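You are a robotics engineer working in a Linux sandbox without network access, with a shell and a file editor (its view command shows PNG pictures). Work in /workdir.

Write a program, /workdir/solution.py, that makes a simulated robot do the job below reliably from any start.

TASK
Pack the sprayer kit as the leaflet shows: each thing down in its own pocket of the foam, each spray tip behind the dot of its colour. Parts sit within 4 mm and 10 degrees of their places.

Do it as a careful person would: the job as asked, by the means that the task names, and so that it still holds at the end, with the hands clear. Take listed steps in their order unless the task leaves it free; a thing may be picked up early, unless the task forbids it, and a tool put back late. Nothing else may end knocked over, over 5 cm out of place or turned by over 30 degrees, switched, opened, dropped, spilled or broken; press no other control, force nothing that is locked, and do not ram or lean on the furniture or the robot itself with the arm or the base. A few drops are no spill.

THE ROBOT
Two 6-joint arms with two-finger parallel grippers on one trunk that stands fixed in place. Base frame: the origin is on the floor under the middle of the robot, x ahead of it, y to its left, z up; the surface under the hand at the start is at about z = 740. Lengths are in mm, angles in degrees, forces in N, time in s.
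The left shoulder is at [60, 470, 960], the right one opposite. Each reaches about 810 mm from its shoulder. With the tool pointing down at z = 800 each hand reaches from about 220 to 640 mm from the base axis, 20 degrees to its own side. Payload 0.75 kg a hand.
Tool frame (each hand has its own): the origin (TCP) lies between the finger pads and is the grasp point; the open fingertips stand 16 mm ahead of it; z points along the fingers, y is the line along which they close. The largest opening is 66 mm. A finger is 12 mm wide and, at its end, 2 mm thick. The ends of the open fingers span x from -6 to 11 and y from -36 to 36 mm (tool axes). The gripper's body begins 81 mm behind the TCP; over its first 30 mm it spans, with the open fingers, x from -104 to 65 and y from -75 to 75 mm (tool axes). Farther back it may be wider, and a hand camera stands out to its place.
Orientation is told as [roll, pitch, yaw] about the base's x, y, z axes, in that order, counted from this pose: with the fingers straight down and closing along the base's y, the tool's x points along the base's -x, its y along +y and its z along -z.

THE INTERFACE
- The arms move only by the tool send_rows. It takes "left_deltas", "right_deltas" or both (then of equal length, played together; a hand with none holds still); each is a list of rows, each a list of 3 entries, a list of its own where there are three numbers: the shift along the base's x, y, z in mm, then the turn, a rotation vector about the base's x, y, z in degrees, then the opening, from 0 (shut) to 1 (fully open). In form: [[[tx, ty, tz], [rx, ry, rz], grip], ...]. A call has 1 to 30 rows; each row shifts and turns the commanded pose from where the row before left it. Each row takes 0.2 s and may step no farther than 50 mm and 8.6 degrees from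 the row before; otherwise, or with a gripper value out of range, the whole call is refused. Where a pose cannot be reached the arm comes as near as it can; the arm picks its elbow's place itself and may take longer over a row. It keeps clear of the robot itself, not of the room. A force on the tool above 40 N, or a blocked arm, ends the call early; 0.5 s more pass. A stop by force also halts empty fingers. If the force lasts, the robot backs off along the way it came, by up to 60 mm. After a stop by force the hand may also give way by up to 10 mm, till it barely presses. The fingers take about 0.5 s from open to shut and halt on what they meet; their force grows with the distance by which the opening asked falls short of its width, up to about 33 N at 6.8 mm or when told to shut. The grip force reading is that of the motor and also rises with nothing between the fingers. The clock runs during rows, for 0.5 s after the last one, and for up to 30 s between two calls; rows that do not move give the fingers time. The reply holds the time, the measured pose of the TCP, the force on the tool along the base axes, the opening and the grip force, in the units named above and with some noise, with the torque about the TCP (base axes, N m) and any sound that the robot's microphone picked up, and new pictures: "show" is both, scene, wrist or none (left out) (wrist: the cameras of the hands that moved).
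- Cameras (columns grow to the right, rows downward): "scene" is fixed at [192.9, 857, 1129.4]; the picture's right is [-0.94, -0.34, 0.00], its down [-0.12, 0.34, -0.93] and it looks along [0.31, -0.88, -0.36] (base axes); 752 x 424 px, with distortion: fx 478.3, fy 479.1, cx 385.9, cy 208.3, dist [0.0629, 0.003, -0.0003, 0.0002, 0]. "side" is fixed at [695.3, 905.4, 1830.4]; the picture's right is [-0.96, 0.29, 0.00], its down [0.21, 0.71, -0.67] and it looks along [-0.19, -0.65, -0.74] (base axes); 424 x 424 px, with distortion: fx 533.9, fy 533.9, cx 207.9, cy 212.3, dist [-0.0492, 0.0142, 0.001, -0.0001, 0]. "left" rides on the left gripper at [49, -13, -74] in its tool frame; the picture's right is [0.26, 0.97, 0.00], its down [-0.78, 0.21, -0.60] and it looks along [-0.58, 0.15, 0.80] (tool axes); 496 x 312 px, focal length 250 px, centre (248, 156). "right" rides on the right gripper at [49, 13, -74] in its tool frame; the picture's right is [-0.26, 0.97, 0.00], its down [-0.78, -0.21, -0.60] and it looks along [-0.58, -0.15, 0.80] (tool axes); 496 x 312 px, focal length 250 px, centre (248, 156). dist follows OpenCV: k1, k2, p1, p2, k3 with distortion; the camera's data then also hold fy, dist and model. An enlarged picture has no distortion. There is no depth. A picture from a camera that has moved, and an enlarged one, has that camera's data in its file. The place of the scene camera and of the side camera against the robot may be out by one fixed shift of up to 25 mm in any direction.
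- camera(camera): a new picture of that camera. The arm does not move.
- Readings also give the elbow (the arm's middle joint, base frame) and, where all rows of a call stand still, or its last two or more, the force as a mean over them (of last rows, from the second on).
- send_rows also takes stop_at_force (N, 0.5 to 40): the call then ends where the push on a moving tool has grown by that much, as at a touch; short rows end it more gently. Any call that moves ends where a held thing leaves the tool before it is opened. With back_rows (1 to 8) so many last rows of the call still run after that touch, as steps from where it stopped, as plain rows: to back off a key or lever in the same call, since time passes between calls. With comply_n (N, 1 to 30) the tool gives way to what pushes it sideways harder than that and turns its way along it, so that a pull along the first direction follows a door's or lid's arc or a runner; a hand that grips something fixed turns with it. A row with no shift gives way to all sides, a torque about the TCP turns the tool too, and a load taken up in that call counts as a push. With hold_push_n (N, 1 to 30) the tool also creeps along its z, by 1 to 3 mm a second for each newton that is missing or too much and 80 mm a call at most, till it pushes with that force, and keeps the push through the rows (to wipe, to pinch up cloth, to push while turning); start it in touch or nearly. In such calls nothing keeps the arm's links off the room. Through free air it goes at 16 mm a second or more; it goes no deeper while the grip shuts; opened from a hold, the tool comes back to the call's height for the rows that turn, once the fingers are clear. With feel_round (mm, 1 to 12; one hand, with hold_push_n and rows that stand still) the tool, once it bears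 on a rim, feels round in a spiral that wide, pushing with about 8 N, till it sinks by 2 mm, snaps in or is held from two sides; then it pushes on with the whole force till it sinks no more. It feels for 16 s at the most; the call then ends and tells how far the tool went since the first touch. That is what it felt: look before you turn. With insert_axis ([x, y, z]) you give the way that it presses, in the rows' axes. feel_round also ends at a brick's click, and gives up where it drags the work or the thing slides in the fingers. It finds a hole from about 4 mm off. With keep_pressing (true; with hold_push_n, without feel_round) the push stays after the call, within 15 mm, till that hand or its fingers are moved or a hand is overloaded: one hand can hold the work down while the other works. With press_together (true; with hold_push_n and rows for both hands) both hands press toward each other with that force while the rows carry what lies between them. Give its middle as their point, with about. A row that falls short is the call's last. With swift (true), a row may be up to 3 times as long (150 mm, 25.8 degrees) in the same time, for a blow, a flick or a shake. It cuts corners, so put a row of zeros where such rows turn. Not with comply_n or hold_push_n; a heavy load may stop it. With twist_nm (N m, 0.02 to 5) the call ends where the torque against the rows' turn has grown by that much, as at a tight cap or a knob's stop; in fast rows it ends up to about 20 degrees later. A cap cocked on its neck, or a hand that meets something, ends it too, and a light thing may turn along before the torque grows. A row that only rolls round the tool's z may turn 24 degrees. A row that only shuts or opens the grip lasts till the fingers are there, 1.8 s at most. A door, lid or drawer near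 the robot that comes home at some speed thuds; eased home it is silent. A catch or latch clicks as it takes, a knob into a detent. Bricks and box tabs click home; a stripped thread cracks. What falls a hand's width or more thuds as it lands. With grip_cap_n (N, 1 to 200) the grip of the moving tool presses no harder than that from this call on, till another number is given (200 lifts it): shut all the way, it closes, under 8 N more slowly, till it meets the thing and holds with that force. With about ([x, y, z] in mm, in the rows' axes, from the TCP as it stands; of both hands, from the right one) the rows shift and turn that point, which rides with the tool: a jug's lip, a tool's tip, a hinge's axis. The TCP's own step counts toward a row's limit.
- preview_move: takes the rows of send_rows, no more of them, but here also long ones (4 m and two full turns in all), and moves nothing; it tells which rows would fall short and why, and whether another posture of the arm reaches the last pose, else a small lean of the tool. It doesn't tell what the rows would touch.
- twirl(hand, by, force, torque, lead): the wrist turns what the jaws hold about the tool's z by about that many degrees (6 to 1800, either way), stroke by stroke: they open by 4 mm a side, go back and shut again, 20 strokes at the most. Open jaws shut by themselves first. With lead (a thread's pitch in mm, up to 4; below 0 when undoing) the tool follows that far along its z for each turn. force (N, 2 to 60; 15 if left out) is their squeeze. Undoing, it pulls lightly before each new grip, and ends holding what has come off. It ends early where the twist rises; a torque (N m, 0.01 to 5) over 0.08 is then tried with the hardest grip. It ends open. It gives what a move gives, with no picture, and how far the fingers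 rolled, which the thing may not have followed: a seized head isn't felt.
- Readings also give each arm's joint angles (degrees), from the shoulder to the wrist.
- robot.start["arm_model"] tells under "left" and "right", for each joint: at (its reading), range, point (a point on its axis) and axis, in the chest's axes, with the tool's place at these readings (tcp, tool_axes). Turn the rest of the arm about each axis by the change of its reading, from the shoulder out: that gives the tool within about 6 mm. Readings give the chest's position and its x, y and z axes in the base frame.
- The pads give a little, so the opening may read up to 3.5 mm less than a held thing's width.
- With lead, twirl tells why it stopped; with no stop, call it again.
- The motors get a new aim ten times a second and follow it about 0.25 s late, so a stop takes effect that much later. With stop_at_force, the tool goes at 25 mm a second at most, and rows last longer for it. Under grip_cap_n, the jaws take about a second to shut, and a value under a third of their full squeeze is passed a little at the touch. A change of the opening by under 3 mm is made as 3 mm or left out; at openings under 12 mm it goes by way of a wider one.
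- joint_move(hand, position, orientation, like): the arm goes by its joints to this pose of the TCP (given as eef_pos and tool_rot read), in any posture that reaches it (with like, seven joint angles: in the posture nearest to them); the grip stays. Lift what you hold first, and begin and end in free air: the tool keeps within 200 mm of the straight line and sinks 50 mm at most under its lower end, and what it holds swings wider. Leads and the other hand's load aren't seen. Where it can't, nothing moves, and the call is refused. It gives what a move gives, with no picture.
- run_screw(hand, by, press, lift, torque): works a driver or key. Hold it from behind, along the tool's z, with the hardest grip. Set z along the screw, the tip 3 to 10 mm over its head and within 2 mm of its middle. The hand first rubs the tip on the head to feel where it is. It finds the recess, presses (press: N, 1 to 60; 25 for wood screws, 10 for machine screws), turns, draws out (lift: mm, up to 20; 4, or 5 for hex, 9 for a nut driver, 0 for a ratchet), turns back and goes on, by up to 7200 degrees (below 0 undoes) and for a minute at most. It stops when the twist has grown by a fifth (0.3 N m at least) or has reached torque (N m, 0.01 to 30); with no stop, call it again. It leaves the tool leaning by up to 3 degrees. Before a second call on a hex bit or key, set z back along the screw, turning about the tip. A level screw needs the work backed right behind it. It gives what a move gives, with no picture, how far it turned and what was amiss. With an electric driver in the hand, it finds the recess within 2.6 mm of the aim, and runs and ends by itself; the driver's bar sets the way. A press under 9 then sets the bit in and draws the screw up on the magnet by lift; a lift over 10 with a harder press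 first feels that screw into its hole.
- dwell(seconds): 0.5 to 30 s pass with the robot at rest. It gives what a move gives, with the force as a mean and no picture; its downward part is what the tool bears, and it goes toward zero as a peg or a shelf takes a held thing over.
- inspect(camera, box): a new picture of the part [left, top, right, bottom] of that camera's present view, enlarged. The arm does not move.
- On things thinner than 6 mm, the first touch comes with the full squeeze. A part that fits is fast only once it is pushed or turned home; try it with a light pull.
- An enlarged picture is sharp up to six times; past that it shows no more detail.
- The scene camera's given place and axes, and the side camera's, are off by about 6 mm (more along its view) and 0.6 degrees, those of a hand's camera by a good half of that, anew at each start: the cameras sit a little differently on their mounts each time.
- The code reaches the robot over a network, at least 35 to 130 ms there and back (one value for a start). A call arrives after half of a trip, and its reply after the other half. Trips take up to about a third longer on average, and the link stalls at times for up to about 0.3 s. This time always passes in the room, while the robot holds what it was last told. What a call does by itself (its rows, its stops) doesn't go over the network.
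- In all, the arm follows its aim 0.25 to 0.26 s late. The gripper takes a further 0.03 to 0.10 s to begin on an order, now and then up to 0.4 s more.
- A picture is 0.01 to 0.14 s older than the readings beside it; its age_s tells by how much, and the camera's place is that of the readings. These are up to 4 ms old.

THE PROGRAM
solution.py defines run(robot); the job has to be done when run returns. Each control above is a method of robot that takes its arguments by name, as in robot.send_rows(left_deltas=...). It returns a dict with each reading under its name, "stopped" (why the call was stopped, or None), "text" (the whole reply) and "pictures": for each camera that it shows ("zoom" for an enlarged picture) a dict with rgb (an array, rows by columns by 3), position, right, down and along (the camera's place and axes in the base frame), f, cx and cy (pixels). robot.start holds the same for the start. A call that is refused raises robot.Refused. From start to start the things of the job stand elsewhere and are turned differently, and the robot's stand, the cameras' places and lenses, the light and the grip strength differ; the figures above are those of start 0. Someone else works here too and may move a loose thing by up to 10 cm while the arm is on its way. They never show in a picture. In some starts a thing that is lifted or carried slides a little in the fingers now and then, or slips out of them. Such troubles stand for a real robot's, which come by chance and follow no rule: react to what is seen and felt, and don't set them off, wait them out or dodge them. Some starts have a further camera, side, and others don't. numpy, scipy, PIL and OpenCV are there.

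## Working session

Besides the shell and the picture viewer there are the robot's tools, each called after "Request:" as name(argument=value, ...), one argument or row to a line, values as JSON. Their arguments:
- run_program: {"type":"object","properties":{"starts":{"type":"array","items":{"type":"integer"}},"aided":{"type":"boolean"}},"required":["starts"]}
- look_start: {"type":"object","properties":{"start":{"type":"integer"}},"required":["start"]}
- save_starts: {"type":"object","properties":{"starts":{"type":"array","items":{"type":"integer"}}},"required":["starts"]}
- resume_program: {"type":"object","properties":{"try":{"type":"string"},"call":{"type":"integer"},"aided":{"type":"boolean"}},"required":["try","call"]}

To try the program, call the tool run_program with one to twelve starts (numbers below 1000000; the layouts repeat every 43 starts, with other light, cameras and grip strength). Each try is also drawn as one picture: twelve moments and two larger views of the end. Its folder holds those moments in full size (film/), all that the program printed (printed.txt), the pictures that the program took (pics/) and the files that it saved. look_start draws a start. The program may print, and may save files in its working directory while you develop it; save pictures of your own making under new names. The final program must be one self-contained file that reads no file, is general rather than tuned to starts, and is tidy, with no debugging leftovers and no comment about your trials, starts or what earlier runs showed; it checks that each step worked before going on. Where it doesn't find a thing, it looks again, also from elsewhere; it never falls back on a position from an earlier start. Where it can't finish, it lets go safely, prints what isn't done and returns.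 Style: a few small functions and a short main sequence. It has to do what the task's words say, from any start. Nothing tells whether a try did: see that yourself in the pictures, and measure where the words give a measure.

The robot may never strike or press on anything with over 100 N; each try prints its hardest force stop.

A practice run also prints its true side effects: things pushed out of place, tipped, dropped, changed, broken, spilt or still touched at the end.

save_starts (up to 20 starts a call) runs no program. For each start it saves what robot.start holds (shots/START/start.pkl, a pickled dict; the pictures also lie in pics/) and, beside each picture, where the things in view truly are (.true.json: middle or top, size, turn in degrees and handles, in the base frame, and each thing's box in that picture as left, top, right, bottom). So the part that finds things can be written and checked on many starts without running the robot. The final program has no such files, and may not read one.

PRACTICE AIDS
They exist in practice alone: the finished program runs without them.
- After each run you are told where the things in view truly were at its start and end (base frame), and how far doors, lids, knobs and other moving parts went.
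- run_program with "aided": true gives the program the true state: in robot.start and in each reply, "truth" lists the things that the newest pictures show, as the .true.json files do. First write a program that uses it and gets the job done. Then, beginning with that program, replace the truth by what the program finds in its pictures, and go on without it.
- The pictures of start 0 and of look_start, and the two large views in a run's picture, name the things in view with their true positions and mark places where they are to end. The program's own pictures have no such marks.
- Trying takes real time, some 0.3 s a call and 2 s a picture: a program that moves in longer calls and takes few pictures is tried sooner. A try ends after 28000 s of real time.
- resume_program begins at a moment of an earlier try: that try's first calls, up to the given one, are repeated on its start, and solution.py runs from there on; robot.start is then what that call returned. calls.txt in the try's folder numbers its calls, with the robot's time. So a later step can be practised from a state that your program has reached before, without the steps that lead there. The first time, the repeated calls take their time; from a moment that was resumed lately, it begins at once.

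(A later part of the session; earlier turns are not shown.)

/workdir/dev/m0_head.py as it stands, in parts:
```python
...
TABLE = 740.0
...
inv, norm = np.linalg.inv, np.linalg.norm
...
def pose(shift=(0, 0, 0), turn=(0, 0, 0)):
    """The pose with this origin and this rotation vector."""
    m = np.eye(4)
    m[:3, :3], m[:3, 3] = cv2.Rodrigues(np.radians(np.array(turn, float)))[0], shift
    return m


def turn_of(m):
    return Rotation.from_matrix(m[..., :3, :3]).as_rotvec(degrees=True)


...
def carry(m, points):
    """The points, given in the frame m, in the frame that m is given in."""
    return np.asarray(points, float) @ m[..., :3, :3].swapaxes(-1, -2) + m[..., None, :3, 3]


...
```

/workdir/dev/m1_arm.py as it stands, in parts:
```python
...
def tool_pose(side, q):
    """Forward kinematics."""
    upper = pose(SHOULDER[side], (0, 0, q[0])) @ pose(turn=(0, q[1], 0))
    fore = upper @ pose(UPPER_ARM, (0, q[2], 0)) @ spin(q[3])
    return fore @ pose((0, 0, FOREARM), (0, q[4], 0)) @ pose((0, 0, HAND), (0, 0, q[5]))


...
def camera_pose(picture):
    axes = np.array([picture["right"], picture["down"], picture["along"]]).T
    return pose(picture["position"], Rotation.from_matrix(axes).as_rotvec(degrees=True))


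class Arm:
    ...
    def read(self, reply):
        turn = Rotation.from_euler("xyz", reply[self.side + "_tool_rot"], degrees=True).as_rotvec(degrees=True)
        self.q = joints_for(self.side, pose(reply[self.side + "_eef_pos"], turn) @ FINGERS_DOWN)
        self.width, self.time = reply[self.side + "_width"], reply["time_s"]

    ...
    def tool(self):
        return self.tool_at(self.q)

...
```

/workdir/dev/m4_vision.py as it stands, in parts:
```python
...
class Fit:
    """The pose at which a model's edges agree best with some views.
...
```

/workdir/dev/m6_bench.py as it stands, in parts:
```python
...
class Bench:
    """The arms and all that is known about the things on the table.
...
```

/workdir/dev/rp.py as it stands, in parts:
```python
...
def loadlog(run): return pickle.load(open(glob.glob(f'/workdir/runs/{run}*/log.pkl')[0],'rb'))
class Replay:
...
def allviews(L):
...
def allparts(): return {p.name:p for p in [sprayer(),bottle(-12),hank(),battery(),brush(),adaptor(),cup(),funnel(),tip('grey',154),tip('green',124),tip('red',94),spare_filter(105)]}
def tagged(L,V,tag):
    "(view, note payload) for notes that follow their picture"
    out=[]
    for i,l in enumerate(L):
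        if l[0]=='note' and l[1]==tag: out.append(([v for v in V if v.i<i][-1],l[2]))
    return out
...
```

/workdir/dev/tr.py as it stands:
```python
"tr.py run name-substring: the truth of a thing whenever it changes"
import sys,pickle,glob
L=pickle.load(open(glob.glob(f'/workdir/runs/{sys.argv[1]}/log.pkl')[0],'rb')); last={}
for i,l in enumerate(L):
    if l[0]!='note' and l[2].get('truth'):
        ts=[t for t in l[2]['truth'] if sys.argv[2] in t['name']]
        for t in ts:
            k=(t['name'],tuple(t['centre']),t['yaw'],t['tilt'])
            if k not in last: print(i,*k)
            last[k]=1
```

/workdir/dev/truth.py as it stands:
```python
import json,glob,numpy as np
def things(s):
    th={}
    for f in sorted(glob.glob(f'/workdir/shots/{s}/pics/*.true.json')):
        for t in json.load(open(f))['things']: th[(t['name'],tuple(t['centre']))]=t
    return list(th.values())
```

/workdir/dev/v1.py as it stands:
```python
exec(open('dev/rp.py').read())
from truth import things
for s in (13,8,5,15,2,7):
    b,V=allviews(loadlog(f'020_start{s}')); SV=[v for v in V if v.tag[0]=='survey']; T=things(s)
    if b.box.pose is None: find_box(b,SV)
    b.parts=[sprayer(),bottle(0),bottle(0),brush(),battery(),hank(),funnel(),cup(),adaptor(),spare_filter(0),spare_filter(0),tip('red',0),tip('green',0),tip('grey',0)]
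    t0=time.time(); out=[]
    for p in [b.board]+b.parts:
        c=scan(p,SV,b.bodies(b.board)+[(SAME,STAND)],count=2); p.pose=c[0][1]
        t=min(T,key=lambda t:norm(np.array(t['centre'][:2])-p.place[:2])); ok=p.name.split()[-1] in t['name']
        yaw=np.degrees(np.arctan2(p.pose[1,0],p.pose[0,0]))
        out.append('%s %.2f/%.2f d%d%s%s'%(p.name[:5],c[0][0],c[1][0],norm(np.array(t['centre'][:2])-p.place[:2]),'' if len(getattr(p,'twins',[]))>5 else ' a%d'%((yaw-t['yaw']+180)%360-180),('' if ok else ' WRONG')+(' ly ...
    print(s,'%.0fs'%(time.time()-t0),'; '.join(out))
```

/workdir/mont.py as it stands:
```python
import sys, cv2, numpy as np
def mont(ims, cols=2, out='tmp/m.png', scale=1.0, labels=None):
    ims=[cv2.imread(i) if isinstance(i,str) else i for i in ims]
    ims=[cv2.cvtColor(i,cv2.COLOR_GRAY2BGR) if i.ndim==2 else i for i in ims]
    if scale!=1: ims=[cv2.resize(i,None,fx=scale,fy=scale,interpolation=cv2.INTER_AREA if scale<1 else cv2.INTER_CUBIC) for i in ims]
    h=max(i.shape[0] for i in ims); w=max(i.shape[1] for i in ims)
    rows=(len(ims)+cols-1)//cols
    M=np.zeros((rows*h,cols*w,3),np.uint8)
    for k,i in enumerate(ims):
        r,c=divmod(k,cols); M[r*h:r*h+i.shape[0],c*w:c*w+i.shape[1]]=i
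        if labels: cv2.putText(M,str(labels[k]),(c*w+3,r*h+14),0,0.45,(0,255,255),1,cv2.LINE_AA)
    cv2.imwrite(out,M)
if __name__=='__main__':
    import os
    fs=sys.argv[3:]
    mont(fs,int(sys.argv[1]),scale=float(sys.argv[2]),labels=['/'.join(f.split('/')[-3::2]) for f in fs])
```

```bash
cd /workdir && cat tmp/v1.py; python3 tmp/v1.py 028_start9 sprayer 0 12
```

```text
import sys; sys.path.insert(0,'/workdir/dev')
from rp import *
run,name=sys.argv[1:3]; first=int(sys.argv[3]) if len(sys.argv)>3 else 0; N=int(sys.argv[4]) if len(sys.argv)>4 else 16
L=loadlog(run); b,V=allviews(L); P=allparts()[name]
ims=[]
for i,l in enumerate(L):
    if l[0]!='note' or l[1] not in('close','grip','held','check') or l[2][0]!=name: continue
    vs=[v for v in V if v.i<i]
    if l[1]=='check':
        offs=l[2][3]
        for v,o in zip(vs[-len(offs):],offs):
            v.offset=o; ims.append(show(v,P,l[2][2],half=70,text='check %d'%v.i,box=l[2][5]))
    else: ims.append(show(vs[-1],P,l[2][2],half=110 if l[1]!='close' else 60,text='%s %d'%(l[1],vs[-1].i)))
print(len(ims))
sheet(ims[first:first+N],4)
207
```

```bash
cd /workdir && cat tmp/b3.py; cat > tmp/r2.py <<'EOF'
"r2.py name runs: error of (held part in box frame) vs truth at box fits"
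import sys; sys.path.insert(0,'/workdir/dev')
from rp import *
name=sys.argv[1]; P=allparts()[name]
for run in sys.argv[2:]:
    L=loadlog(run); b,V=allviews(L); k=0
    for v,(fp,bp,pp,load) in tagged(L,V,'box'):
        if not load or load[0]!=name: continue
        T=L[v.i][2].get('truth') or []
        tb=[t for t in T if t['name']=='kit box']; tp=[t for t in T if name.split()[-1] in t['name']]
        if not tb or not tp: continue
        B=pose((*tb[0]['centre'][:2],TABLE),(0,0,tb[0]['yaw'])); t=max(tp,key=lambda t:t['centre'][2])
        true=carry(inv(B),[t['centre']])[0]; mine=carry(inv(fp)@v.tool@load[1],[P.middle])[0]
        free=Fit(b.box,bp,[v],(3,3,3,0.5,0.5,0.7),(6,4,2,1),[(v.tool@load[1],s) for s in P.solids],pose(v.tool[:3,3],turn_of(bp)))
        m2=carry(inv(free.pose)@v.tool@load[1],[P.middle])[0]
        print(run,v.i,'h %.0f'%true[2],'err',(mine-true).round(1),'freez',(m2-true).round(1),'dz %.1f'%free.change[2],'sight',(inv(fp)@v.camera)[:3,2].round(1))
        k+=1
        if k>=4: break
EOF
python3 tmp/r2.py sprayer 028_start9 028_start3 028_start8 027_start17 027_start18 027_start9 027_start8 026_start12 026_start16
```

```text
exec(open('/workdir/dev/rp.py').read())
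def cases(runs):
    out=[]
    for run in runs:
        L=pickle.load(open(f'/workdir/runs/{run}/log.pkl','rb'))
        b,V=allviews(L); P=allparts()
        names=['sprayer','bottle','bottle','cable hank','battery','brush','adaptor','cup','funnel','grey tip','green tip','red tip','filter','filter']
        for v,n in tagged(L,V,'check'):
            i=V.index(v); box=n[5]
            others=[(at,s) for nm,at in zip(names,n[4]) if at is not None for s in P[nm].solids]
            for w in V[i-2:i+1]: out.append((w,box,others,n[0],run))
    return out
def variants():
    walls = [block(-179, -176, -134, 134, 0, RIM), block(176, 179, -134, 134, 0, RIM),
             block(-179, 179, -134, -131, 0, RIM), block(-179, 179, 131, 134, 0, RIM)]
    marks = [Mark("dark", outline) for outline in pockets() + [rectangle(-176, 176, -130.9, 130.9, FOAM)]]
    foam=[Solid("foam", block(-176, 176, -131, 131, 0, FOAM))]
    yield 'sil',Thing('box',foam+[Solid('light',w) for w in walls],(),marks,spacing=4)
    yield 'sil+in',Thing('box',foam+[Solid('light',w) for w in walls],(),marks+[Mark('dark', rectangle(-176, 176, -131, 131, RIM))],spacing=4)
    yield 'sil+both',Thing('box',foam+[Solid('light',w) for w in walls],(),marks+[Mark('light', rectangle(-179, 179, -134, 134, RIM)),Mark('dark', rectangle(-176, 176, -131, 131, RIM))],spacing=4)
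    return
    yield 'both',Thing('box',foam+[Solid(None,w) for w in walls],(),marks+[Mark("light", rectangle(-179, 179, -134, 134, RIM)),Mark("dark", rectangle(-176, 176, -131, 131, RIM))],spacing=4)
    yield 'norim',Thing('box',foam+[Solid(None,w) for w in walls],(),marks,spacing=4)
if __name__=='__main__':
  C=cases(['024_start4','024_start15'])
  print(len(C))
  for name,m in variants():
    rng=np.random.default_rng(0); Q=[];S=[];B=[];CH=[]
    for w,box,others,nm,run in C:
        frame=pose(w.tool[:3,3],turn_of(box)); res=[]
        for k in range(3):
            g=pose(np.r_[rng.normal(0,2,2),0]*(k>0))@box
            f=Fit(m,g,[w],(3,3,float(sys.argv[1]),0.2,0.2,0.7),(6,4,2,1),others,frame); res.append(carry(f.pose@inv(box),[w.tool[:3,3]])[0]-w.tool[:3,3]); Q.append(f.quality); B.append(f.change[6])
        res=np.array(res); S.append(np.ptp(res,axis=0).max()); CH.append(norm(res[0]))
    print(name,'q',np.percentile(Q,[1,5,20,50]),'spread',np.percentile(S,[50,90,95,99]),(np.array(S)>1.5).sum(),'change',np.percentile(CH,[50,90,95,99]),(np.array(CH)>2.5).sum(),'bias',np.percentile(B,[1,50,99]),flush=True)
028_start9 130 h 126 err [-0.1  0.5  0.2] freez [-0.1  0.3  0.6] dz -0.4 sight [ 0.1 -0.4 -0.9]
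028_start9 135 h 82 err [-0.6  0.3  0.4] freez [-0.6  0.3  0.5] dz -0.1 sight [ 0.1 -0.4 -0.9]
028_start9 212 h 122 err [-0.2 -0.1  0.7] freez [-0.2 -0.3  0.8] dz -0.1 sight [ 0.2 -0.2 -1. ]
028_start9 218 h 82 err [-0.2  0.3  0.4] freez [-0.2  0.3  0.6] dz -0.2 sight [ 0.1 -0.2 -1. ]
028_start3 129 h 125 err [ 0.1  1.2 -0.4] freez [0.  1.2 0.2] dz -0.7 sight [ 0.2 -0.3 -0.9]
028_start3 135 h 83 err [-0.   0.6  0. ] freez [-0.1  0.6  0.4] dz -0.5 sight [ 0.2 -0.3 -1. ]
028_start3 216 h 123 err [-0.4  0.9  0.4] freez [-0.2  0.7  0.9] dz -0.6 sight [-0.1 -0.2 -1. ]
028_start3 221 h 81 err [-0.3  0.3  0.2] freez [-0.3  0.4  0.1] dz 0.2 sight [-0.1 -0.2 -1. ]
028_start8 131 h 123 err [-0.3 -1.   0.8] freez [-0.3 -0.9  0.7] dz 0.2 sight [-0.2  0.3 -0.9]
028_start8 137 h 80 err [-1.4 -0.5 -0.3] freez [-1.5 -0.4 -0.7] dz 0.6 sight [-0.2  0.3 -0.9]
028_start8 211 h 128 err [-0.9 -0.6  0.5] freez [-0.8 -0.6  0.6] dz -0.2 sight [-0.1 -0.3 -1. ]
028_start8 215 h 82 err [-0.9 -0.7  0.3] freez [-1.  -0.7  0.5] dz -0.2 sight [-0.1 -0.3 -1. ]
027_start17 127 h 145 err [ 0.2  0.5 -0.4] freez [ 0.1  0.2 -0.6] dz 0.8 sight [ 0.3  0.8 -0.6]
027_start17 167 h 125 err [-0.4  0.2  0.8] freez [-0.4  0.2  0.9] dz -0.3 sight [-0.2 -0.2 -1. ]
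027_start17 172 h 79 err [-0.3 -0.   0.5] freez [-0.3  0.   0.4] dz -0.1 sight [-0.2 -0.2 -1. ]
027_start17 238 h 124 err [-0.5  1.   0.6] freez [-0.5  1.   0.6] dz -0.3 sight [-0.2 -0.1 -1. ]
027_start18 233 h 147 err [ 1.2 -0.5  1.4] freez [ 1.1 -0.6  1.3] dz 0.0 sight [ 0.6  0.7 -0.5]
027_start18 270 h 121 err [-0.5 -0.4  0.6] freez [-0.6 -0.5  0.6] dz -0.0 sight [-0.1 -0.2 -1. ]
027_start18 276 h 80 err [-0.5 -0.6  0.1] freez [-0.5 -0.4  0. ] dz 0.1 sight [-0.1 -0.2 -1. ]
027_start9 128 h 126 err [ 0.  -0.1  0.7] freez [-0.  -0.2  1. ] dz -0.8 sight [ 0.2 -0.3 -0.9]
027_start9 133 h 78 err [-0.5  0.6  1.1] freez [-0.6  0.6  1.2] dz -0.4 sight [ 0.1 -0.4 -0.9]
027_start9 202 h 120 err [-1.4  0.1  3.1] freez [-1.4  0.1  3.2] dz -0.1 sight [ 0.2 -0.2 -1. ]
027_start9 207 h 76 err [-2.1  0.3  3.2] freez [-2.1  0.3  3.2] dz -0.2 sight [ 0.2 -0.2 -1. ]
027_start8 132 h 124 err [-1.4  1.9 -0.5] freez [-1.4  1.9 -0.5] dz 0.3 sight [-0.2  0.3 -0.9]
027_start8 136 h 80 err [-1.   1.3 -0.6] freez [-1.1  1.4 -0.8] dz 0.6 sight [-0.2  0.3 -0.9]
027_start8 209 h 127 err [-0.4  0.   1.5] freez [-0.4  0.1  1.5] dz -0.3 sight [-0.1 -0.3 -1. ]
027_start8 215 h 77 err [-0.1 -0.6  1. ] freez [-0.2 -0.6  0.9] dz 0.1 sight [-0.2 -0.3 -1. ]
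026_start12 135 h 128 err [ 0.3  0.3 -0.1] freez [0.3 0.1 0. ] dz -0.1 sight [ 0.2 -0.3 -0.9]
026_start12 141 h 81 err [0.3 0.5 0.2] freez [ 0.8  0.7 -0.5] dz 0.7 sight [ 0.1 -0.4 -0.9]
026_start12 203 h 122 err [ 0.4 -0.4  0.7] freez [ 0.3 -0.6  0.9] dz -0.1 sight [ 0.2 -0.2 -1. ]
026_start12 209 h 78 err [-0.4  0.1  0.6] freez [-0.4  0.1  0.5] dz 0.1 sight [ 0.1 -0.2 -1. ]
026_start16 234 h 126 err [ 0.6  0.8 -0.5] freez [ 0.6  0.8 -0.5] dz 0.1 sight [ 0.2  0.2 -1. ]
026_start16 239 h 80 err [-0.4  0.7 -0.6] freez [-0.4  0.8 -0.9] dz 0.4 sight [ 0.2  0.2 -1. ]
```

```bash
cd /workdir && cat > tmp/r3.py <<'EOF'
"r3.py run name first last: predicted vs true held part, in box frame, per call"
import sys; sys.path.insert(0,'/workdir/dev')
from rp import *
run,name=sys.argv[1:3]; a,z=map(int,sys.argv[3:5]); P=allparts()[name]
L=loadlog(run); b,V=allviews(L); arms={x.side:x for x in b.arms}; fp=None
for i,l in enumerate(L[:z]):
    if l[0]=='note':
        if l[1]=='box' and l[2][3]: fp,held=l[2][0],l[2][3][1]; arm=[v for v in V if v.i<i][-1].arm
        continue
    if i<a or fp is None or arm.side+'_eef_pos' not in l[2]: continue
    arm.read(l[2]); T=l[2].get('truth') or []
    tb=[t for t in T if t['name']=='kit box']; tp=[t for t in T if name.split()[-1] in t['name']]
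    if not tb or not tp: continue
    B=pose((*tb[0]['centre'][:2],TABLE),(0,0,tb[0]['yaw'])); t=max(tp,key=lambda t:t['centre'][2])
    m=inv(fp)@arm.tool@held
    print(i,'mine',carry(m,[P.middle])[0].round(1),turn_of(m).round(1),'true',carry(inv(B),[t['centre']])[0].round(1),t['tilt'])
print(P.middle+P.seat[:3,3])
EOF
python3 tmp/r3.py 028_start9 sprayer 130 156
```

```text
133 mine [-48.2  23.4  81.8] [ 0.1 -0.6 -0.1] true [-47.6  20.8  82. ] 1
134 mine [-49.9  22.2  82.6] [-0.3 -0.   0.1] true [-49.7  19.9  82. ] 1
138 mine [-50.7  23.6  74.7] [0.1 0.2 0.1] true [-50.6  21.9  74. ] 0
139 mine [-50.6  23.7  71.5] [-0.   0.2  0.1] true [-49.6  21.9  71. ] 0
140 mine [-50.7  23.4  69.1] [-0.   0.2  0.2] true [-50.6  20.9  69. ] 0
141 mine [-51.   23.4  67.5] [-0.   0.3  0.2] true [-50.6  20.9  67. ] 0
142 mine [-51.   23.1  64.5] [-0.1  0.3  0.2] true [-50.6  20.9  64. ] 0
143 mine [-50.6  23.1  62.6] [-0.   0.3  0.1] true [-50.6  20.9  62. ] 0
144 mine [-49.9  23.5  61.2] [-0.   0.3 -0. ] true [-49.6  20.9  61. ] 0
145 mine [-49.9  23.2  59.9] [ 0.   0.1 -0.1] true [-49.6  20.9  59. ] 0
146 mine [-49.8  23.   58.3] [-0.   0.1 -0.2] true [-49.6  20.9  58. ] 0
147 mine [-49.9  23.2  57.1] [ 0.   0.1 -0.2] true [-49.6  20.9  57. ] 0
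148 mine [-49.4  23.6  55.7] [ 0.1 -0.  -0.2] true [-48.6  20.9  55. ] 1
149 mine [-49.6  23.3  54. ] [ 0.2 -0.1 -0.3] true [-49.6  20.9  53. ] 2
150 mine [-49.6  23.3  52.5] [ 0.2 -0.1 -0.3] true [-49.6  20.9  52. ] 3
151 mine [-49.7  23.8  51.9] [ 0.4 -0.2 -0.3] true [-49.6  20.9  51. ] 4
152 mine [-49.9  23.8  50.9] [ 0.5 -0.2 -0.3] true [-49.6  20.9  50. ] 4
153 mine [-49.7  24.6  50.2] [ 0.6 -0.2 -0.2] true [-49.6  21.9  49. ] 5
154 mine [-49.7  25.1  48.4] [ 0.8 -0.4 -0.1] true [-49.6  21.9  48. ] 6
155 mine [-50.3  25.5  46.7] [ 0.9 -0.4 -0. ] true [-50.6  22.9  46. ] 7
[-50.05  23.    37.  ]
```

```bash
cd /workdir && cat > tmp/r4.py <<'EOF'
import sys; sys.path.insert(0,'/workdir/dev')
from rp import *
L=loadlog('028_start9'); b,V=allviews(L); P=allparts()['sprayer']
for i in range(128,140):
    l=L[i]
    if l[0]=='note':
        print(i,l[1], (l[2][0][:3,3],turn_of(l[2][0])) if l[1]=='box' else ''); continue
    T=l[2].get('truth') or []
    v=[v for v in V if v.i==i]
    print(i,l[0],l[2].get('left_eef_pos'),[ (t['centre'],t['yaw']) for t in T if t['name'] in('kit box','cordless sprayer')], tool_pose('left',v[0].q)[:3,3] if v else '')
EOF
python3 tmp/r4.py
```

```text
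128 held 
129 send_rows [453.0, 51.4, 883.3] [([445.0, -2.0, 772.0], -89.0), ([465.0, 48.0, 866.0], -90.0)] 
130 camera None [([445.0, -2.0, 772.0], -89.0), ([465.0, 48.0, 866.0], -90.0)] [451.06  51.39 883.21]
131 held 
132 box (array([436.65,  -0.96, 739.98]), array([ -0.01,  -0.01, -89.34]))
133 send_rows [453.0, 50.1, 838.8] [([445.0, -2.0, 772.0], -89.0), ([465.0, 46.0, 822.0], -90.0)] 
134 send_rows [451.9, 51.6, 839.6] [([445.0, -2.0, 772.0], -89.0), ([464.0, 48.0, 822.0], -90.0)] 
135 camera None [([445.0, -2.0, 772.0], -89.0), ([464.0, 48.0, 822.0], -90.0)] [450.2   51.8  839.45]
136 held 
137 box (array([436.95,  -1.17, 739.99]), array([  0.01,  -0.03, -89.37]))
138 send_rows [453.5, 52.1, 831.7] [([445.0, -2.0, 772.0], -89.0), ([466.0, 49.0, 814.0], -90.0)] 
139 send_rows [453.6, 52.0, 828.5] [([445.0, -2.0, 772.0], -89.0), ([466.0, 48.0, 811.0], -90.0)] 
```

```bash
cd /workdir && cat > tmp/r5.py <<'EOF'
import sys; sys.path.insert(0,'/workdir/dev')
from rp import *
for run in sys.argv[1:]:
    L=loadlog(run); b=Bench(Replay(L)); arms={a.side:a for a in b.arms}; D={'left':[],'right':[]}; last=None
    for i,(n,k,r) in enumerate(L[1:],1):
        if n=='note': continue
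        if n=='camera' and last==k['camera']:
            a=arms[last]; p=r['pictures'][last]; d=inv(tool_pose(last,a.q))@camera_pose(p)@inv(a.mount); D[last].append(np.r_[d[:3,3],turn_of(d)])
        elif n!='camera':
            last=[s for s in arms if s+'_deltas' in k or k.get('hand')==s][0]; arms[last].read(r)
    for s in D: d=np.array(D[s]); print(run,s,len(d),np.median(d,0).round(2),d.std(0).round(2))
print([ (k,v) for k,v in L[3][2].items() if k not in('pictures','truth','text')])
EOF
python3 tmp/r5.py 028_start9 028_start3 028_start8 027_start17 027_start18 026_start12 026_start16 026_start1
```

```text
028_start9 left 274 [-1.6  -0.14 -0.35 -0.21 -0.05 -0.02] [0.37 0.34 0.22 0.07 0.06 0.04]
028_start9 right 134 [ 0.7  -0.13  0.18 -0.09 -0.1   0.02] [0.33 0.41 0.22 0.09 0.11 0.06]
028_start3 left 70 [-0.6   0.26 -0.02  0.    0.14  0.06] [0.39 0.31 0.26 0.06 0.05 0.04]
028_start3 right 196 [ 0.07 -0.48 -0.18 -0.05  0.13  0.03] [0.34 0.36 0.25 0.06 0.06 0.04]
028_start8 left 142 [ 1.03  0.12  0.22 -0.04 -0.02 -0.06] [0.51 0.59 0.28 0.06 0.05 0.03]
028_start8 right 268 [-0.43  0.47  0.24 -0.08 -0.    0.  ] [0.36 0.4  0.25 0.05 0.05 0.04]
027_start17 left 94 [ 1.26  0.51  0.23  0.02  0.12 -0.04] [0.74 0.64 0.3  0.06 0.07 0.04]
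027_start17 right 265 [-0.63  0.09 -0.28 -0.03  0.15  0.01] [0.34 0.4  0.21 0.07 0.06 0.04]
027_start18 left 73 [ 1.04  0.23  0.34  0.03 -0.03  0.03] [0.54 0.41 0.24 0.04 0.05 0.03]
027_start18 right 215 [-0.47  0.39 -0.2   0.01 -0.01 -0.04] [0.36 0.42 0.26 0.05 0.04 0.04]
026_start12 left 92 [-1.11 -0.38 -0.16  0.05  0.01  0.02] [0.41 0.37 0.22 0.03 0.03 0.03]
026_start12 right 158 [ 0.56 -0.18 -0.19  0.05 -0.03  0.04] [0.29 0.39 0.2  0.04 0.04 0.03]
026_start16 left 169 [ 1.08 -0.75  0.19  0.16 -0.01  0.03] [0.48 0.46 0.28 0.06 0.07 0.04]
026_start16 right 318 [-0.02  0.89 -0.14  0.11  0.07  0.01] [0.27 0.3  0.21 0.07 0.06 0.04]
026_start1 left 105 [-0.78 -0.01 -0.05  0.02 -0.1  -0.05] [0.37 0.4  0.25 0.04 0.04 0.04]
026_start1 right 131 [ 0.08 -0.04 -0.18 -0.   -0.04  0.02] [0.29 0.3  0.21 0.04 0.04 0.04]
[('stopped', None), ('time_s', 6.3), ('left_eef_pos', [213.5, 516.5, 1061.2]), ('left_tool_rot', [7.8, 29.4, -39.0]), ('left_ft_force', [8.8, -2.9, 2.5]), ('left_torque', [-0.17, -0.22, -0.07]), ('left_width', 66.0), ('left_grasp_force', 0.0), ('left_joint angles', [9.5, -27.2, 0.0, 121.1, -22.0, 107.3, -34.1]), ('left_elbow', [-22.8, 484.1, 1254.0]), ('right_eef_pos', [282.7, -421.9, 1085.6]), ('right_tool_rot', [-0.1, 0.8, 0.1]), ('right_ft_force', [9.5, 2.4, 4.3]), ('right_torque', [0.09, -0.23, -0.01]), ('right_width', 66.0), ('right_grasp_force', 0.2), ('right_joint angles', [12.1, -24.1, 0.0, 108.9, 0.1, 96.0, 12.0]), ('right_elbow', [-7.0, -484.1, 1258.0]), ("left joints allow a turn about the tool's z of", [140.0, -210.0]), ('chest position', [-0.2, 0.0, 960.1]), ('chest axes', [[1.0, 0.0, 0.0], [0.0, 1.0, 0.0], [0.0, 0.0, 1.0]])]
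```

```bash
cd /workdir && cat > tmp/r6.py <<'EOF'
import sys; sys.path.insert(0,'/workdir/dev')
from rp import *
for run in sys.argv[1:]:
    L=loadlog(run); b=Bench(Replay(L)); arms={a.side:a for a in b.arms}; D={'left':[],'right':[]}; last=None
    for i,(n,k,r) in enumerate(L[1:],1):
        if n=='note': continue
        if n=='camera' and last==k['camera']:
            a=arms[last]; p=r['pictures'][last]; T=tool_pose(last,a.q); d=inv(T)@camera_pose(p); D[last].append((d,T,a.q,dq,r.get('time_s'),a.time))
        elif n!='camera':
            last=[s for s in arms if s+'_deltas' in k or k.get('hand')==s][0]; q0=arms[last].q; arms[last].read(r); dq=arms[last].q-q0
    for s in D:
        M=np.array([d[0] for d in D[s]]); m=np.median(M[:,:3,3],0); print(run,s,'start',arms[s].mount[:3,3],turn_of(arms[s].mount),'later',m,np.median(turn_of(M),0))
        res=M[:,:3,3]-m; T=np.array([d[1] for d in D[s]]); base=np.einsum('nij,nj->ni',T[:,:3,:3],res)
        print('    base-frame resid mean',base.mean(0),'std',base.std(0),'lag1 corr',[round(np.corrcoef(base[1:,j],base[:-1,j])[0,1],2) for j in range(3)])
print({k:v for k,v in L[4][2].items() if k not in('pictures','truth')}, {k:v for k,v in list(L[4][2]['pictures'].values())[0].items() if k!='rgb'})
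EOF
python3 tmp/r6.py 028_start9 028_start3 028_start8 027_start17
```

```text
028_start9 left start [ 49.7  -12.68 -74.42] [-31.04 -24.    72.31] later [ 48.14 -13.13 -74.67] [-31.26 -23.9   72.34]
    base-frame resid mean [-0.23  0.05 -0.02] std [0.33 0.33 0.23] lag1 corr [np.float64(0.45), np.float64(0.45), np.float64(0.01)]
028_start9 right start [ 47.89  13.22 -74.11] [-25.54 -33.41 100.67] later [ 48.73  13.03 -73.88] [-25.72 -33.4  100.72]
    base-frame resid mean [0.38 0.47 0.02] std [0.22 0.24 0.19] lag1 corr [np.float64(0.16), np.float64(0.42), np.float64(0.14)]
028_start3 left start [ 49.42 -13.01 -74.21] [-31.23 -24.05  72.38] later [ 48.65 -12.7  -74.36] [-31.14 -23.96  72.46]
    base-frame resid mean [-0.5  -0.13 -0.01] std [0.2  0.25 0.16] lag1 corr [np.float64(0.29), np.float64(0.37), np.float64(0.16)]
028_start3 right start [ 48.74  13.21 -73.65] [-25.76 -33.46 100.75] later [ 48.64  12.69 -73.95] [-25.66 -33.33 100.82]
    base-frame resid mean [0.11 0.42 0.02] std [0.23 0.19 0.2 ] lag1 corr [np.float64(0.26), np.float64(0.13), np.float64(-0.0)]
028_start8 left start [ 47.9  -13.16 -74.46] [-31.09 -24.    72.52] later [ 48.9  -13.12 -74.22] [-31.15 -23.97  72.47]
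    base-frame resid mean [ 0.45 -0.46  0.05] std [0.28 0.29 0.18] lag1 corr [np.float64(0.27), np.float64(0.31), np.float64(0.01)]
028_start8 right start [ 48.97  12.61 -74.18] [-25.62 -33.42 100.81] later [ 48.53  12.99 -73.96] [-25.67 -33.37 100.84]
    base-frame resid mean [-0.47 -0.18  0.  ] std [0.17 0.19 0.17] lag1 corr [np.float64(0.11), np.float64(0.16), np.float64(0.02)]
027_start17 left start [ 47.82 -13.17 -74.35] [-31.24 -24.07  72.5 ] later [ 48.96 -12.7  -74.26] [-31.14 -23.96  72.48]
    base-frame resid mean [ 0.74 -0.55  0.12] std [0.31 0.28 0.18] lag1 corr [np.float64(0.48), np.float64(0.38), np.float64(0.02)]
027_start17 right start [ 49.18  12.53 -73.75] [-25.78 -33.44 100.81] later [ 48.35  12.57 -74.16] [-25.66 -33.32 100.84]
    base-frame resid mean [-0.39 -0.29 -0.06] std [0.27 0.32 0.19] lag1 corr [np.float64(0.33), np.float64(0.48), np.float64(-0.08)]
{'stopped': None, 'text': 'taken', 'taken': ''} {'position': array([ 194.1,  503.5, 1147.8]), 'right': array([0.48, 0.84, 0.24]), 'down': array([ 0.84, -0.52,  0.16]), 'along': array([ 0.26,  0.13, -0.96]), 'f': 249.7, 'cx': 248.0, 'cy': 156.0, 'age_s': 0.047}
```

```bash
cd /workdir && cat > tmp/r6.py <<'EOF'
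import sys; sys.path.insert(0,'/workdir/dev')
from rp import *
for run in sys.argv[1:]:
    L=loadlog(run); b=Bench(Replay(L)); arms={a.side:a for a in b.arms}; D={'left':[],'right':[]}; last=None
    for i,(n,k,r) in enumerate(L[1:],1):
        if n=='note': continue
        if n=='camera' and last==k['camera']:
            a=arms[last]; p=r['pictures'][last]; T=tool_pose(last,a.q); D[last].append((camera_pose(p),T,a.q,dq))
        elif n!='camera':
            last=[s for s in arms if s+'_deltas' in k or k.get('hand')==s][0]; q0=arms[last].q; arms[last].read(r); dq=arms[last].q-q0
    for s in D:
        C,T,Q,DQ=map(np.array,zip(*D[s])); M0=arms[s].mount
        def res(x):
            R=pose(turn=x[3:6]); T2=T.copy(); T2[:,:3,:3]=R[:3,:3]@T[:,:3,:3]; T2[:,:3,3]+=x[:3]
            P=T2@M0@pose(x[6:9],x[9:12]); return np.c_[C[:,:3,3]-P[:,:3,3],2*turn_of(C@inv(P))]
        x=least_squares(lambda x:np.r_[res(x).ravel(),0.01*x],np.zeros(12),loss='soft_l1',f_scale=0.3).x; e=res(x)
        print(run,s,'bias',x[:6],'mount',(M0@pose(x[6:9],x[9:12]))[:3,3],'res',e.std(0),'max',abs(e).max(0)[:3])
EOF
python3 tmp/r6.py 028_start9 028_start3 028_start8 027_start17 026_start16
```

```text
028_start9 left bias [-0.79  0.08  0.44 -0.13  0.01  0.05] mount [ 48.58 -12.82 -73.99] res [0.16 0.17 0.17 0.06 0.06 0.07] max [0.66 0.57 0.53]
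028_start9 right bias [ 0.39  0.33 -0.06 -0.13  0.02  0.04] mount [ 48.59  12.88 -74.02] res [0.18 0.15 0.2  0.07 0.06 0.06] max [0.51 0.54 0.75]
028_start3 left bias [-0.52 -0.17  0.3  -0.03 -0.07 -0.05] mount [ 48.6  -12.89 -73.99] res [0.13 0.18 0.14 0.07 0.06 0.07] max [0.44 0.5  0.35]
028_start3 right bias [ 0.2   0.44 -0.05 -0.03 -0.06 -0.01] mount [ 48.59  12.87 -74.02] res [0.17 0.17 0.2  0.07 0.06 0.07] max [0.43 0.44 1.61]
028_start8 left bias [ 0.51 -0.58  0.27 -0.05 -0.01 -0.02] mount [ 48.6  -12.88 -74.06] res [0.17 0.16 0.16 0.06 0.07 0.06] max [0.44 0.49 0.53]
028_start8 right bias [-0.47 -0.23 -0.03 -0.04 -0.02 -0.03] mount [ 48.58  12.87 -73.97] res [0.16 0.17 0.17 0.06 0.07 0.08] max [0.52 0.6  0.67]
027_start17 left bias [ 0.81 -0.45  0.48  0.06 -0.06 -0.04] mount [ 48.56 -12.88 -73.97] res [0.15 0.17 0.15 0.06 0.06 0.08] max [0.38 0.45 0.42]
027_start17 right bias [-0.46 -0.28 -0.02  0.07 -0.06 -0.02] mount [ 48.61  12.83 -74.  ] res [0.16 0.17 0.17 0.06 0.06 0.07] max [0.45 0.52 0.5 ]
026_start16 left bias [ 0.58  0.45  0.37  0.1   0.01 -0.05] mount [ 48.58 -12.89 -73.94] res [0.17 0.17 0.17 0.06 0.06 0.06] max [0.72 0.57 0.5 ]
026_start16 right bias [ 0.04 -0.4   0.05  0.09  0.   -0.04] mount [ 48.58  12.84 -73.94] res [0.16 0.19 0.19 0.07 0.07 0.08] max [0.51 1.23 1.  ]
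```

```bash
cd /workdir && python3 - <<'EOF'
import pickle
L=pickle.load(open('runs/028_start8/log.pkl','rb')); n=0
for i,l in enumerate(L):
    if l[0]!='note' and ('out of reach' in l[2].get('text','') or l[2].get('stopped')):
        n+=1
        s='left' if 'left_deltas' in l[1] else 'right'
        if n<7 or n>22: print(i,s,l[2][s+'_eef_pos'],l[2][s+'_tool_rot'],l[2][s+'_joint angles'],'|',[x for x in l[2]['text'].split('\n') if 'reach' in x or 'stop' in x][0][:330])
EOF
python3 dev/tr.py 028_start8 brush | awk 'NR<3 || NR%6==0' | head -30; grep -n 'brush' runs/028_start8/say.txt | cut -c1-150 | head -12
```

```text
423 right [246.3, -517.0, 820.7] [-15.0, 27.0, -3.5] [-0.2, 10.5, 0.0, 136.4, -15.4, 61.7, 10.4] | stopped in row 8 (right hand): the held thing left the tool; the commanded pose is now the measured one
454 right [250.5, -524.6, 811.4] [-12.4, 17.4, -2.6] [-3.3, 6.2, 0.0, 141.7, -16.4, 50.5, 9.9] | stopped in row 7 (right hand): the held thing left the tool; the commanded pose is now the measured one
567 right [213.1, 3.2, 843.3] [-0.6, 9.0, 82.1] [72.9, 42.2, 0.0, 67.6, -2.1, 79.0, -8.7] | right hand out of reach, approached as far as the arm can: row 3 (row 3: the arm would meet the robot's body; short by 5.0 mm and 0.0 degrees)
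572 right [214.6, 44.7, 842.0] [-0.2, 9.5, 82.6] [73.9, 52.8, 0.0, 47.7, -1.6, 88.9, -8.6] | right hand out of reach, approached as far as the arm can: row 3 (row 3: the arm would meet the robot's body; short by 5.0 mm and 0.0 degrees)
578 right [213.7, 58.6, 838.6] [-0.9, 11.6, -97.9] [72.8, 39.4, 0.0, 74.2, 3.4, 55.2, 168.9] | right hand out of reach, approached as far as the arm can: row 3 (row 3: the arm would meet the robot's body; short by 6.0 mm and 0.0 degrees)
584 right [218.2, 37.5, 833.2] [-0.3, -2.9, 82.6] [72.6, 41.5, 0.0, 70.6, 0.2, 65.1, -10.1] | right hand out of reach, approached as far as the arm can: row 7 (row 7: the arm would meet the robot's body; short by 4.0 mm and 0.0 degrees)
1717 left [211.8, 42.6, 851.4] [2.4, 8.0, -90.3] [72.5, 31.9, 0.0, 84.7, -5.1, 70.4, -16.0] | left hand out of reach, approached as far as the arm can: row 19 (row 19: the arm would meet the robot's body; short by 6.0 mm and 1.0 degrees)
1724 left [232.0, 82.6, 812.1] [-2.4, -6.1, 88.7] [68.2, 29.7, 0.0, 97.4, -5.4, 57.7, 159.9] | left hand out of reach, approached as far as the arm can: row 3 (row 3: the arm would meet the robot's body; short by 4.0 mm and 0.0 degrees)
0 cleaning brush (268.0, 492.0, 748.0) -62.0 0
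532 cleaning brush (268.0, 489.0, 835.0) -62.0 1
539 cleaning brush (220.0, 30.0, 759.0) -92.0 1
545 cleaning brush (220.0, 30.0, 751.0) -92.0 0
6:  find brush 0.60 (array([276.8, 489.2, 748.1]), 0) [0.6, 0.38, 0.32, 0.2, 0.13, 0.12]
131:brush left cost 3 total 50 lean 5 ('stop', array([222.,  26., 740.]), 0)
139:  check brush q 0.93 n 442 [-1.5  5.7  0.5 -0.2 -1.6  0.5 -0.1]
140:brush right cost 8 total 8 lean 10 
143:brush right cost 8 total 8 lean 11 
146:brush right cost 15 total 15 lean 9 
149:brush right cost 18 total 18 lean 5 
152:brush right cost 30 total 30 lean 4 
155:brush right cost 49 total 49 lean 9 
158:brush right cost 52 total 52 lean 11 
161:brush right cost 47 total 47 lean 7 
436:brush left cost 4 total 52 lean 7 ('stop', array([232.,  94., 740.]), 0)
```

View /workdir/runs/028_start8/film.png

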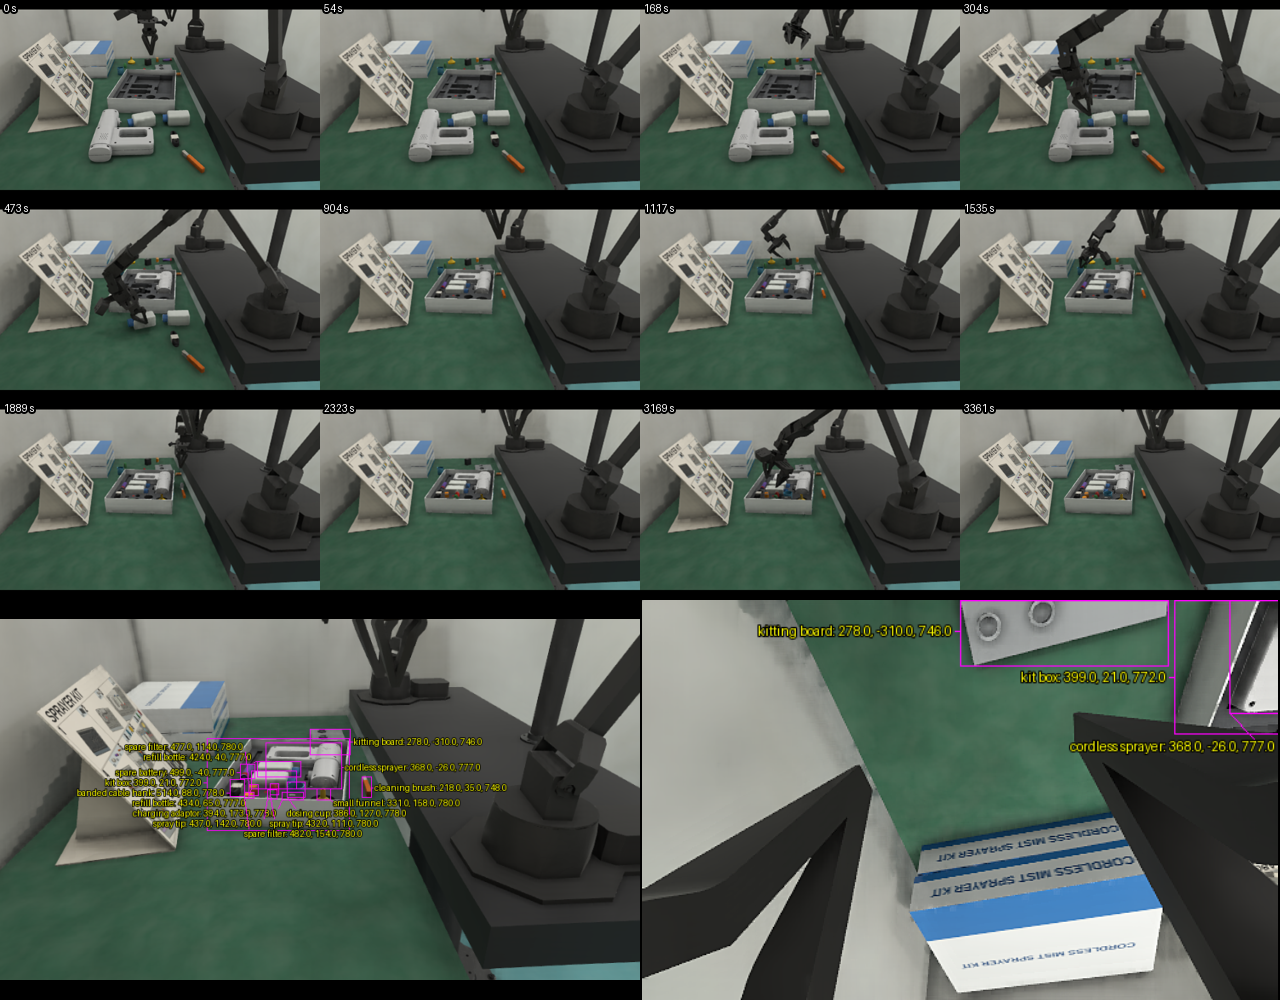

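```bash
cd /workdir && cat > tmp/r7.py <<'EOF'
import sys; sys.path.insert(0,'/workdir/dev')
from rp import *
L=loadlog(sys.argv[1]); side=sys.argv[2]
def meas(r):
    return pose(r[side+'_eef_pos'],Rotation.from_euler('xyz',r[side+'_tool_rot'],degrees=True).as_rotvec(degrees=True))
cmd=None; show=0
for i,(n,k,r) in enumerate(L):
    if n=='joint_move' and k['hand']==side: cmd=pose(k['position'],Rotation.from_euler('xyz',k['orientation'],degrees=True).as_rotvec(degrees=True))
    if n!='send_rows' or side+'_deltas' not in k: continue
    for d,w,g in k[side+'_deltas']: cmd[:3,3]+=d; cmd[:3,:3]=pose(turn=w)[:3,:3]@cmd[:3,:3]
    m=meas(r); ev='out of reach' in r['text']
    if r['stopped']: cmd=m.copy()
    if ev: show=3
    if show and i<int(sys.argv[3]): print(i,'EV' if ev else '  ',len(k[side+'_deltas']),m[:3,3],(m-cmd)[:3,3],turn_of(m@inv(cmd)),[x for x in r['text'].split('\n') if 'reach' in x][:1] and r['text'].split('reach')[1][:260].split('\n')[0][45:])
    show=max(show-1,0)
EOF
python3 tmp/r7.py 028_start8 right 620; python3 - <<'EOF'
import pickle
L=pickle.load(open('/workdir/runs/028_start8/log.pkl','rb')); print(L[567][2]['text'][:900])
EOF
```

```text
567 EV 16 [213.1   3.2 843.3] [  1.28 -68.25  33.39] [ 0.21 -0.63 -0.68] w 3: the arm would meet the robot's body; short by 5.0 mm and 0.0 degrees)
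568    5 [212.7   3.6 855.6] [  0.33 -69.76  13.31] [-1.77 -0.12 -0.59] []
569    19 [213.3  39.8 847.7] [  2.62 -69.64  33.51] [-0.11 -0.63 -0.41] []
572 EV 11 [214.6  44.7 842. ] [  1.76 -93.11  65.81] [-0.37 -0.34 -0.6 ] w 3: the arm would meet the robot's body; short by 5.0 mm and 0.0 degrees)
573    5 [212.4  44.2 857. ] [ -0.79 -94.71  46.35] [-2.26  0.15 -0.64] []
574    30 [205.3  31.1 957.2] [  0.36 -89.27  66.77] [-2.    0.24  0.1 ] []
578 EV 9 [213.7  58.6 838.6] [  -1.46 -104.26  112.13] [ 0.27  1.18 -0.29] w 3: the arm would meet the robot's body; short by 6.0 mm and 0.0 degrees)
579    5 [213.5  60.1 857.1] [  -2.12 -104.93   90.36] [-1.51  1.75 -0.37] []
580    30 [207.7 -18.6 961.6] [ -0.28 -98.95 117.67] [-2.24  0.49 -1.03] []
584 EV 16 [218.2  37.5 833.2] [   2.69 -158.55  151.63] [-3.34 -1.25 -0.5 ] w 7: the arm would meet the robot's body; short by 4.0 mm and 0.0 degrees)
585    6 [217.   38.8 854.8] [   0.58 -160.78  129.65] [-5.48 -0.34 -0.72] []
586    20 [211.2 -14.  872.5] [   1.98 -155.29  158.16] [-2.89 -0.92 -0.67] []
589 EV 17 [215.3  23.3 838.9] [   2.46 -225.56  202.26] [-1.71 -1.11 -1.02] w 7: the arm would meet the robot's body; short by 11.0 mm and 0.0 degrees)
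590    5 [214.6  25.1 855.9] [   0.56 -228.18  181.5 ] [-3.88 -0.48 -1.02] []
591    20 [211.5 -26.8 878. ] [   0.66 -220.94  208.86] [-1.36 -1.11 -1.27] []
594 EV 17 [218.2  25.7 831.9] [   3.09 -282.79  248.74] [-0.3  -1.92 -1.7 ] w 8: the arm would meet the robot's body; short by 7.0 mm and 0.0 degrees)
595    6 [218.6  29.1 855.4] [   1.8  -285.59  227.57] [-2.67 -1.3  -1.52] []
596    18 [213.9  11.6 860.9] [   4.46 -281.37  253.14] [ 0.03 -2.24 -1.02] []
599 EV 11 [214.   27.6 841.5] [   3.42 -298.48  279.85] [ 0.5  -2.42 -0.35] w 5: the arm would meet the robot's body; short by 5.0 mm and 0.0 degrees)
600    5 [214.2  29.6 860.6] [   2.22 -300.93  265.11] [-1.18 -1.93 -0.56] []
601    22 [208.1 -43.8 866.2] [   2.4  -295.16  284.99] [ 0.7  -2.28 -0.92] []
604 EV 19 [209.5 -27.4 847.2] [  -2.89 -400.53  342.26] [ 1.46 -2.44 -0.89] w 5: the arm would meet the robot's body; short by 8.0 mm and 0.0 degrees)
605    22 [ 320.6 -404.   872.3] [  -3.45 -396.23  343.29] [ 2.96  0.33 -0.19] []
608    11 [ 323.8 -427.4  824.8] [  -1.74 -394.58  349.09] [ 3.85 -0.8   0.4 ] []
time_s: 912.6
left_eef_pos: [287.2, 428.3, 1093.8]
left_tool_rot: [1.8, 2.4, 1.6]
left_ft_force: [7.9, -2.1, 3.9]
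left_torque: [-0.05, 0.18, -0.05]
left_width: 65.7
left_grasp_force: 0.1
left_joint angles: [11.5, -22.0, 0.0, 105.7, -1.2, 99.1, 12.8]
left_elbow: [4.1, 481.1, 1260.1]
right_eef_pos: [213.1, 3.2, 843.3]
right_tool_rot: [-0.6, 9.0, 82.1]
right_ft_force: [-5.7, -19.9, 0.5]
right_torque: [0.25, 0.03, -0.06]
right_width: 65.9
right_grasp_force: 0.0
right_joint angles: [72.9, 42.2, 0.0, 67.6, -2.1, 79.0, -8.7]
right_elbow: [131.9, -235.2, 1142.2]
right hand out of reach, approached as far as the arm can: row 3 (row 3: the arm would meet the robot's body; short by 5.0 mm and 0.0 degrees)
right joints allow a turn about the tool's z of: [0.0, -160.0]
chest position: [-0.1, -0.1, 960.1]
chest axes: [[1.0, 0.0, 0.0], [0.0, 1.0, 0.0], [0.0, 0.0, 1.0]]
```

```bash
cd /workdir && python3 dev/tr.py 028_start8 filter | awk '{print}' | grep -v '^[0-9]* spare filter (4[6-9]' | awk 'NR<4 || NR%5==0' | head -24; python3 - <<'EOF'
import pickle
L=pickle.load(open('/workdir/runs/028_start8/log.pkl','rb'))
last=0
for i,l in enumerate(L):
    if l[0]=='note' and l[1]=='grip' and l[2][0] in('filter','battery'):
        r=[x for x in L[i-4:i] if x[0]=='send_rows'][-1]; s='left' if 'left_deltas' in r[1] else 'right'; print(i,l[2][0],s,r[2][s+'_eef_pos'],r[2][s+'_tool_rot'],r[2][s+'_width'],l[2][2][:3,3].round())
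EOF
sed -n 100,122p runs/028_start8/say.txt | cut -c1-130; python3 dev/tr.py 028_start8 battery | head -12
```

```text
0 spare filter (310.0, -501.0, 756.0) 61.0 0
0 spare filter (202.0, -225.0, 749.0) -91.0 90
1383 spare filter (312.0, -501.0, 756.0) 61.0 0
1390 spare filter (430.0, 122.0, 853.0) -145.0 6
1940 spare filter (330.0, 129.0, 805.0) -111.0 178
1945 spare filter (330.0, 124.0, 793.0) -111.0 177
1951 spare filter (334.0, 128.0, 793.0) -110.0 180
422 battery right [242.8, -517.4, 757.2] [-15.1, 27.1, -3.8] 16.5 [ 235. -529.  738.]
453 battery right [245.8, -523.6, 758.6] [-12.3, 17.9, -2.6] 16.5 [ 240. -534.  738.]
484 battery right [251.1, -531.0, 757.3] [-27.3, 23.8, -11.0] 16.5 [ 246. -548.  739.]
1385 filter right [303.0, -491.3, 767.7] [-3.8, 37.1, 86.1] 16.3 [ 307. -505.  740.]
1932 filter right [216.0, -221.5, 755.3] [-4.4, 47.2, -8.5] 16.5 [ 185. -228.  749.]
1994 filter left [335.1, 130.4, 811.4] [-1.5, 24.8, 173.4] 16.5 [337. 122. 777.]
  close q 1.00 n 119 [ 0.2  0.1 -1.1 -0.1  0.   0.   0.3]
  close q 1.00 n 121 [ 0.2 -0.4 -1.1 -0.1  0.2  0.1  0.5]
  grip 16.5/18.0 q 1.00 n 74 [ 0.  -0.1  0.1 -0.   0.  -0.5  0.9] [-0.3  0.1  0. ]
TROUBLE the right arm was stopped: stopped in row 8 (right hand): the held thing left the tool; the commanded pose is now the meas
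  find battery 0.71 (array([ 239.3, -531.1,  749. ]), 0) [0.71, 0.51, 0.21, 0.17, 0.01, 0.0]
  rivals [307. 222.]
  check battery q 0.94 n 336 [-0.7  0.2 -0.2  1.  -0.5 -0.   0.2]
battery right cost 9 total 9 lean 22 
  close q 1.00 n 121 [ 1.3 -0.6 -1.4 -0.   0.7 -0.1  0.3]
  close q 0.98 n 117 [-0.8  0.2 -0.4  0.   0.3 -0.   0.6]
  grip 16.5/18.0 q 1.00 n 74 [ 0.6 -1.1  0.  -0.  -0.   0.1  0.7] [-0.9 -0.8 -0.1]
TROUBLE the right arm was stopped: stopped in row 7 (right hand): the held thing left the tool; the commanded pose is now the meas
  find battery 0.74 (array([ 244.9, -542.6,  749. ]), 0) [0.74, 0.51, 0.36, 0.3, 0.01, 0.0]
  rivals [339. 241.]
  check battery q 0.98 n 353 [-0.6  0.1  0.1  0.2 -1.  -0.1  0.1]
battery right cost 50 total 50 lean 37 
  close q 0.99 n 118 [-0.1 -0.5 -1.2  0.   0.2  0.1  0.3]
  close q 0.97 n 116 [ 0.5 -0.1 -0.5 -0.1  0.2  0.1  0.5]
  grip 16.5/18.0 q 0.99 n 73 [ 0.1 -1.  -0.   0.   0.   0.2  0.6] [-0.3 -0.3 -0.5]
  held q 0.99 n 74 | q 0.99 n 74 [-0.5  0.1 -0.3 -0.4  2.   0.  -0.1]
  held q 0.99 n 73 | q 0.99 n 72 [-0.9 -0.1 -0.5  0.   2.8  0.6  0. ]
  box  q 0.96 n 186 [-0.5  0.2  0.   0.1 -0.   0.   0.1]
  held q 0.96 n 71 | q 0.99 n 72 [-1.6 -0.1 -0.1 -0.1  4.   0.8  0.4]
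0 spare battery (239.0, -523.0, 749.0) -170.0 0
420 spare battery (239.0, -524.0, 749.0) -170.0 0
423 spare battery (243.0, -528.0, 749.0) -172.0 43
451 spare battery (244.0, -528.0, 749.0) -172.0 46
454 spare battery (249.0, -539.0, 749.0) -172.0 134
482 spare battery (249.0, -540.0, 749.0) -172.0 135
485 spare battery (249.0, -540.0, 833.0) -172.0 135
488 spare battery (495.0, -14.0, 849.0) 81.0 158
492 spare battery (494.0, -8.0, 805.0) 80.0 159
496 spare battery (494.0, -7.0, 797.0) 81.0 159
497 spare battery (494.0, -7.0, 795.0) 81.0 159
498 spare battery (495.0, -7.0, 793.0) 81.0 159
```

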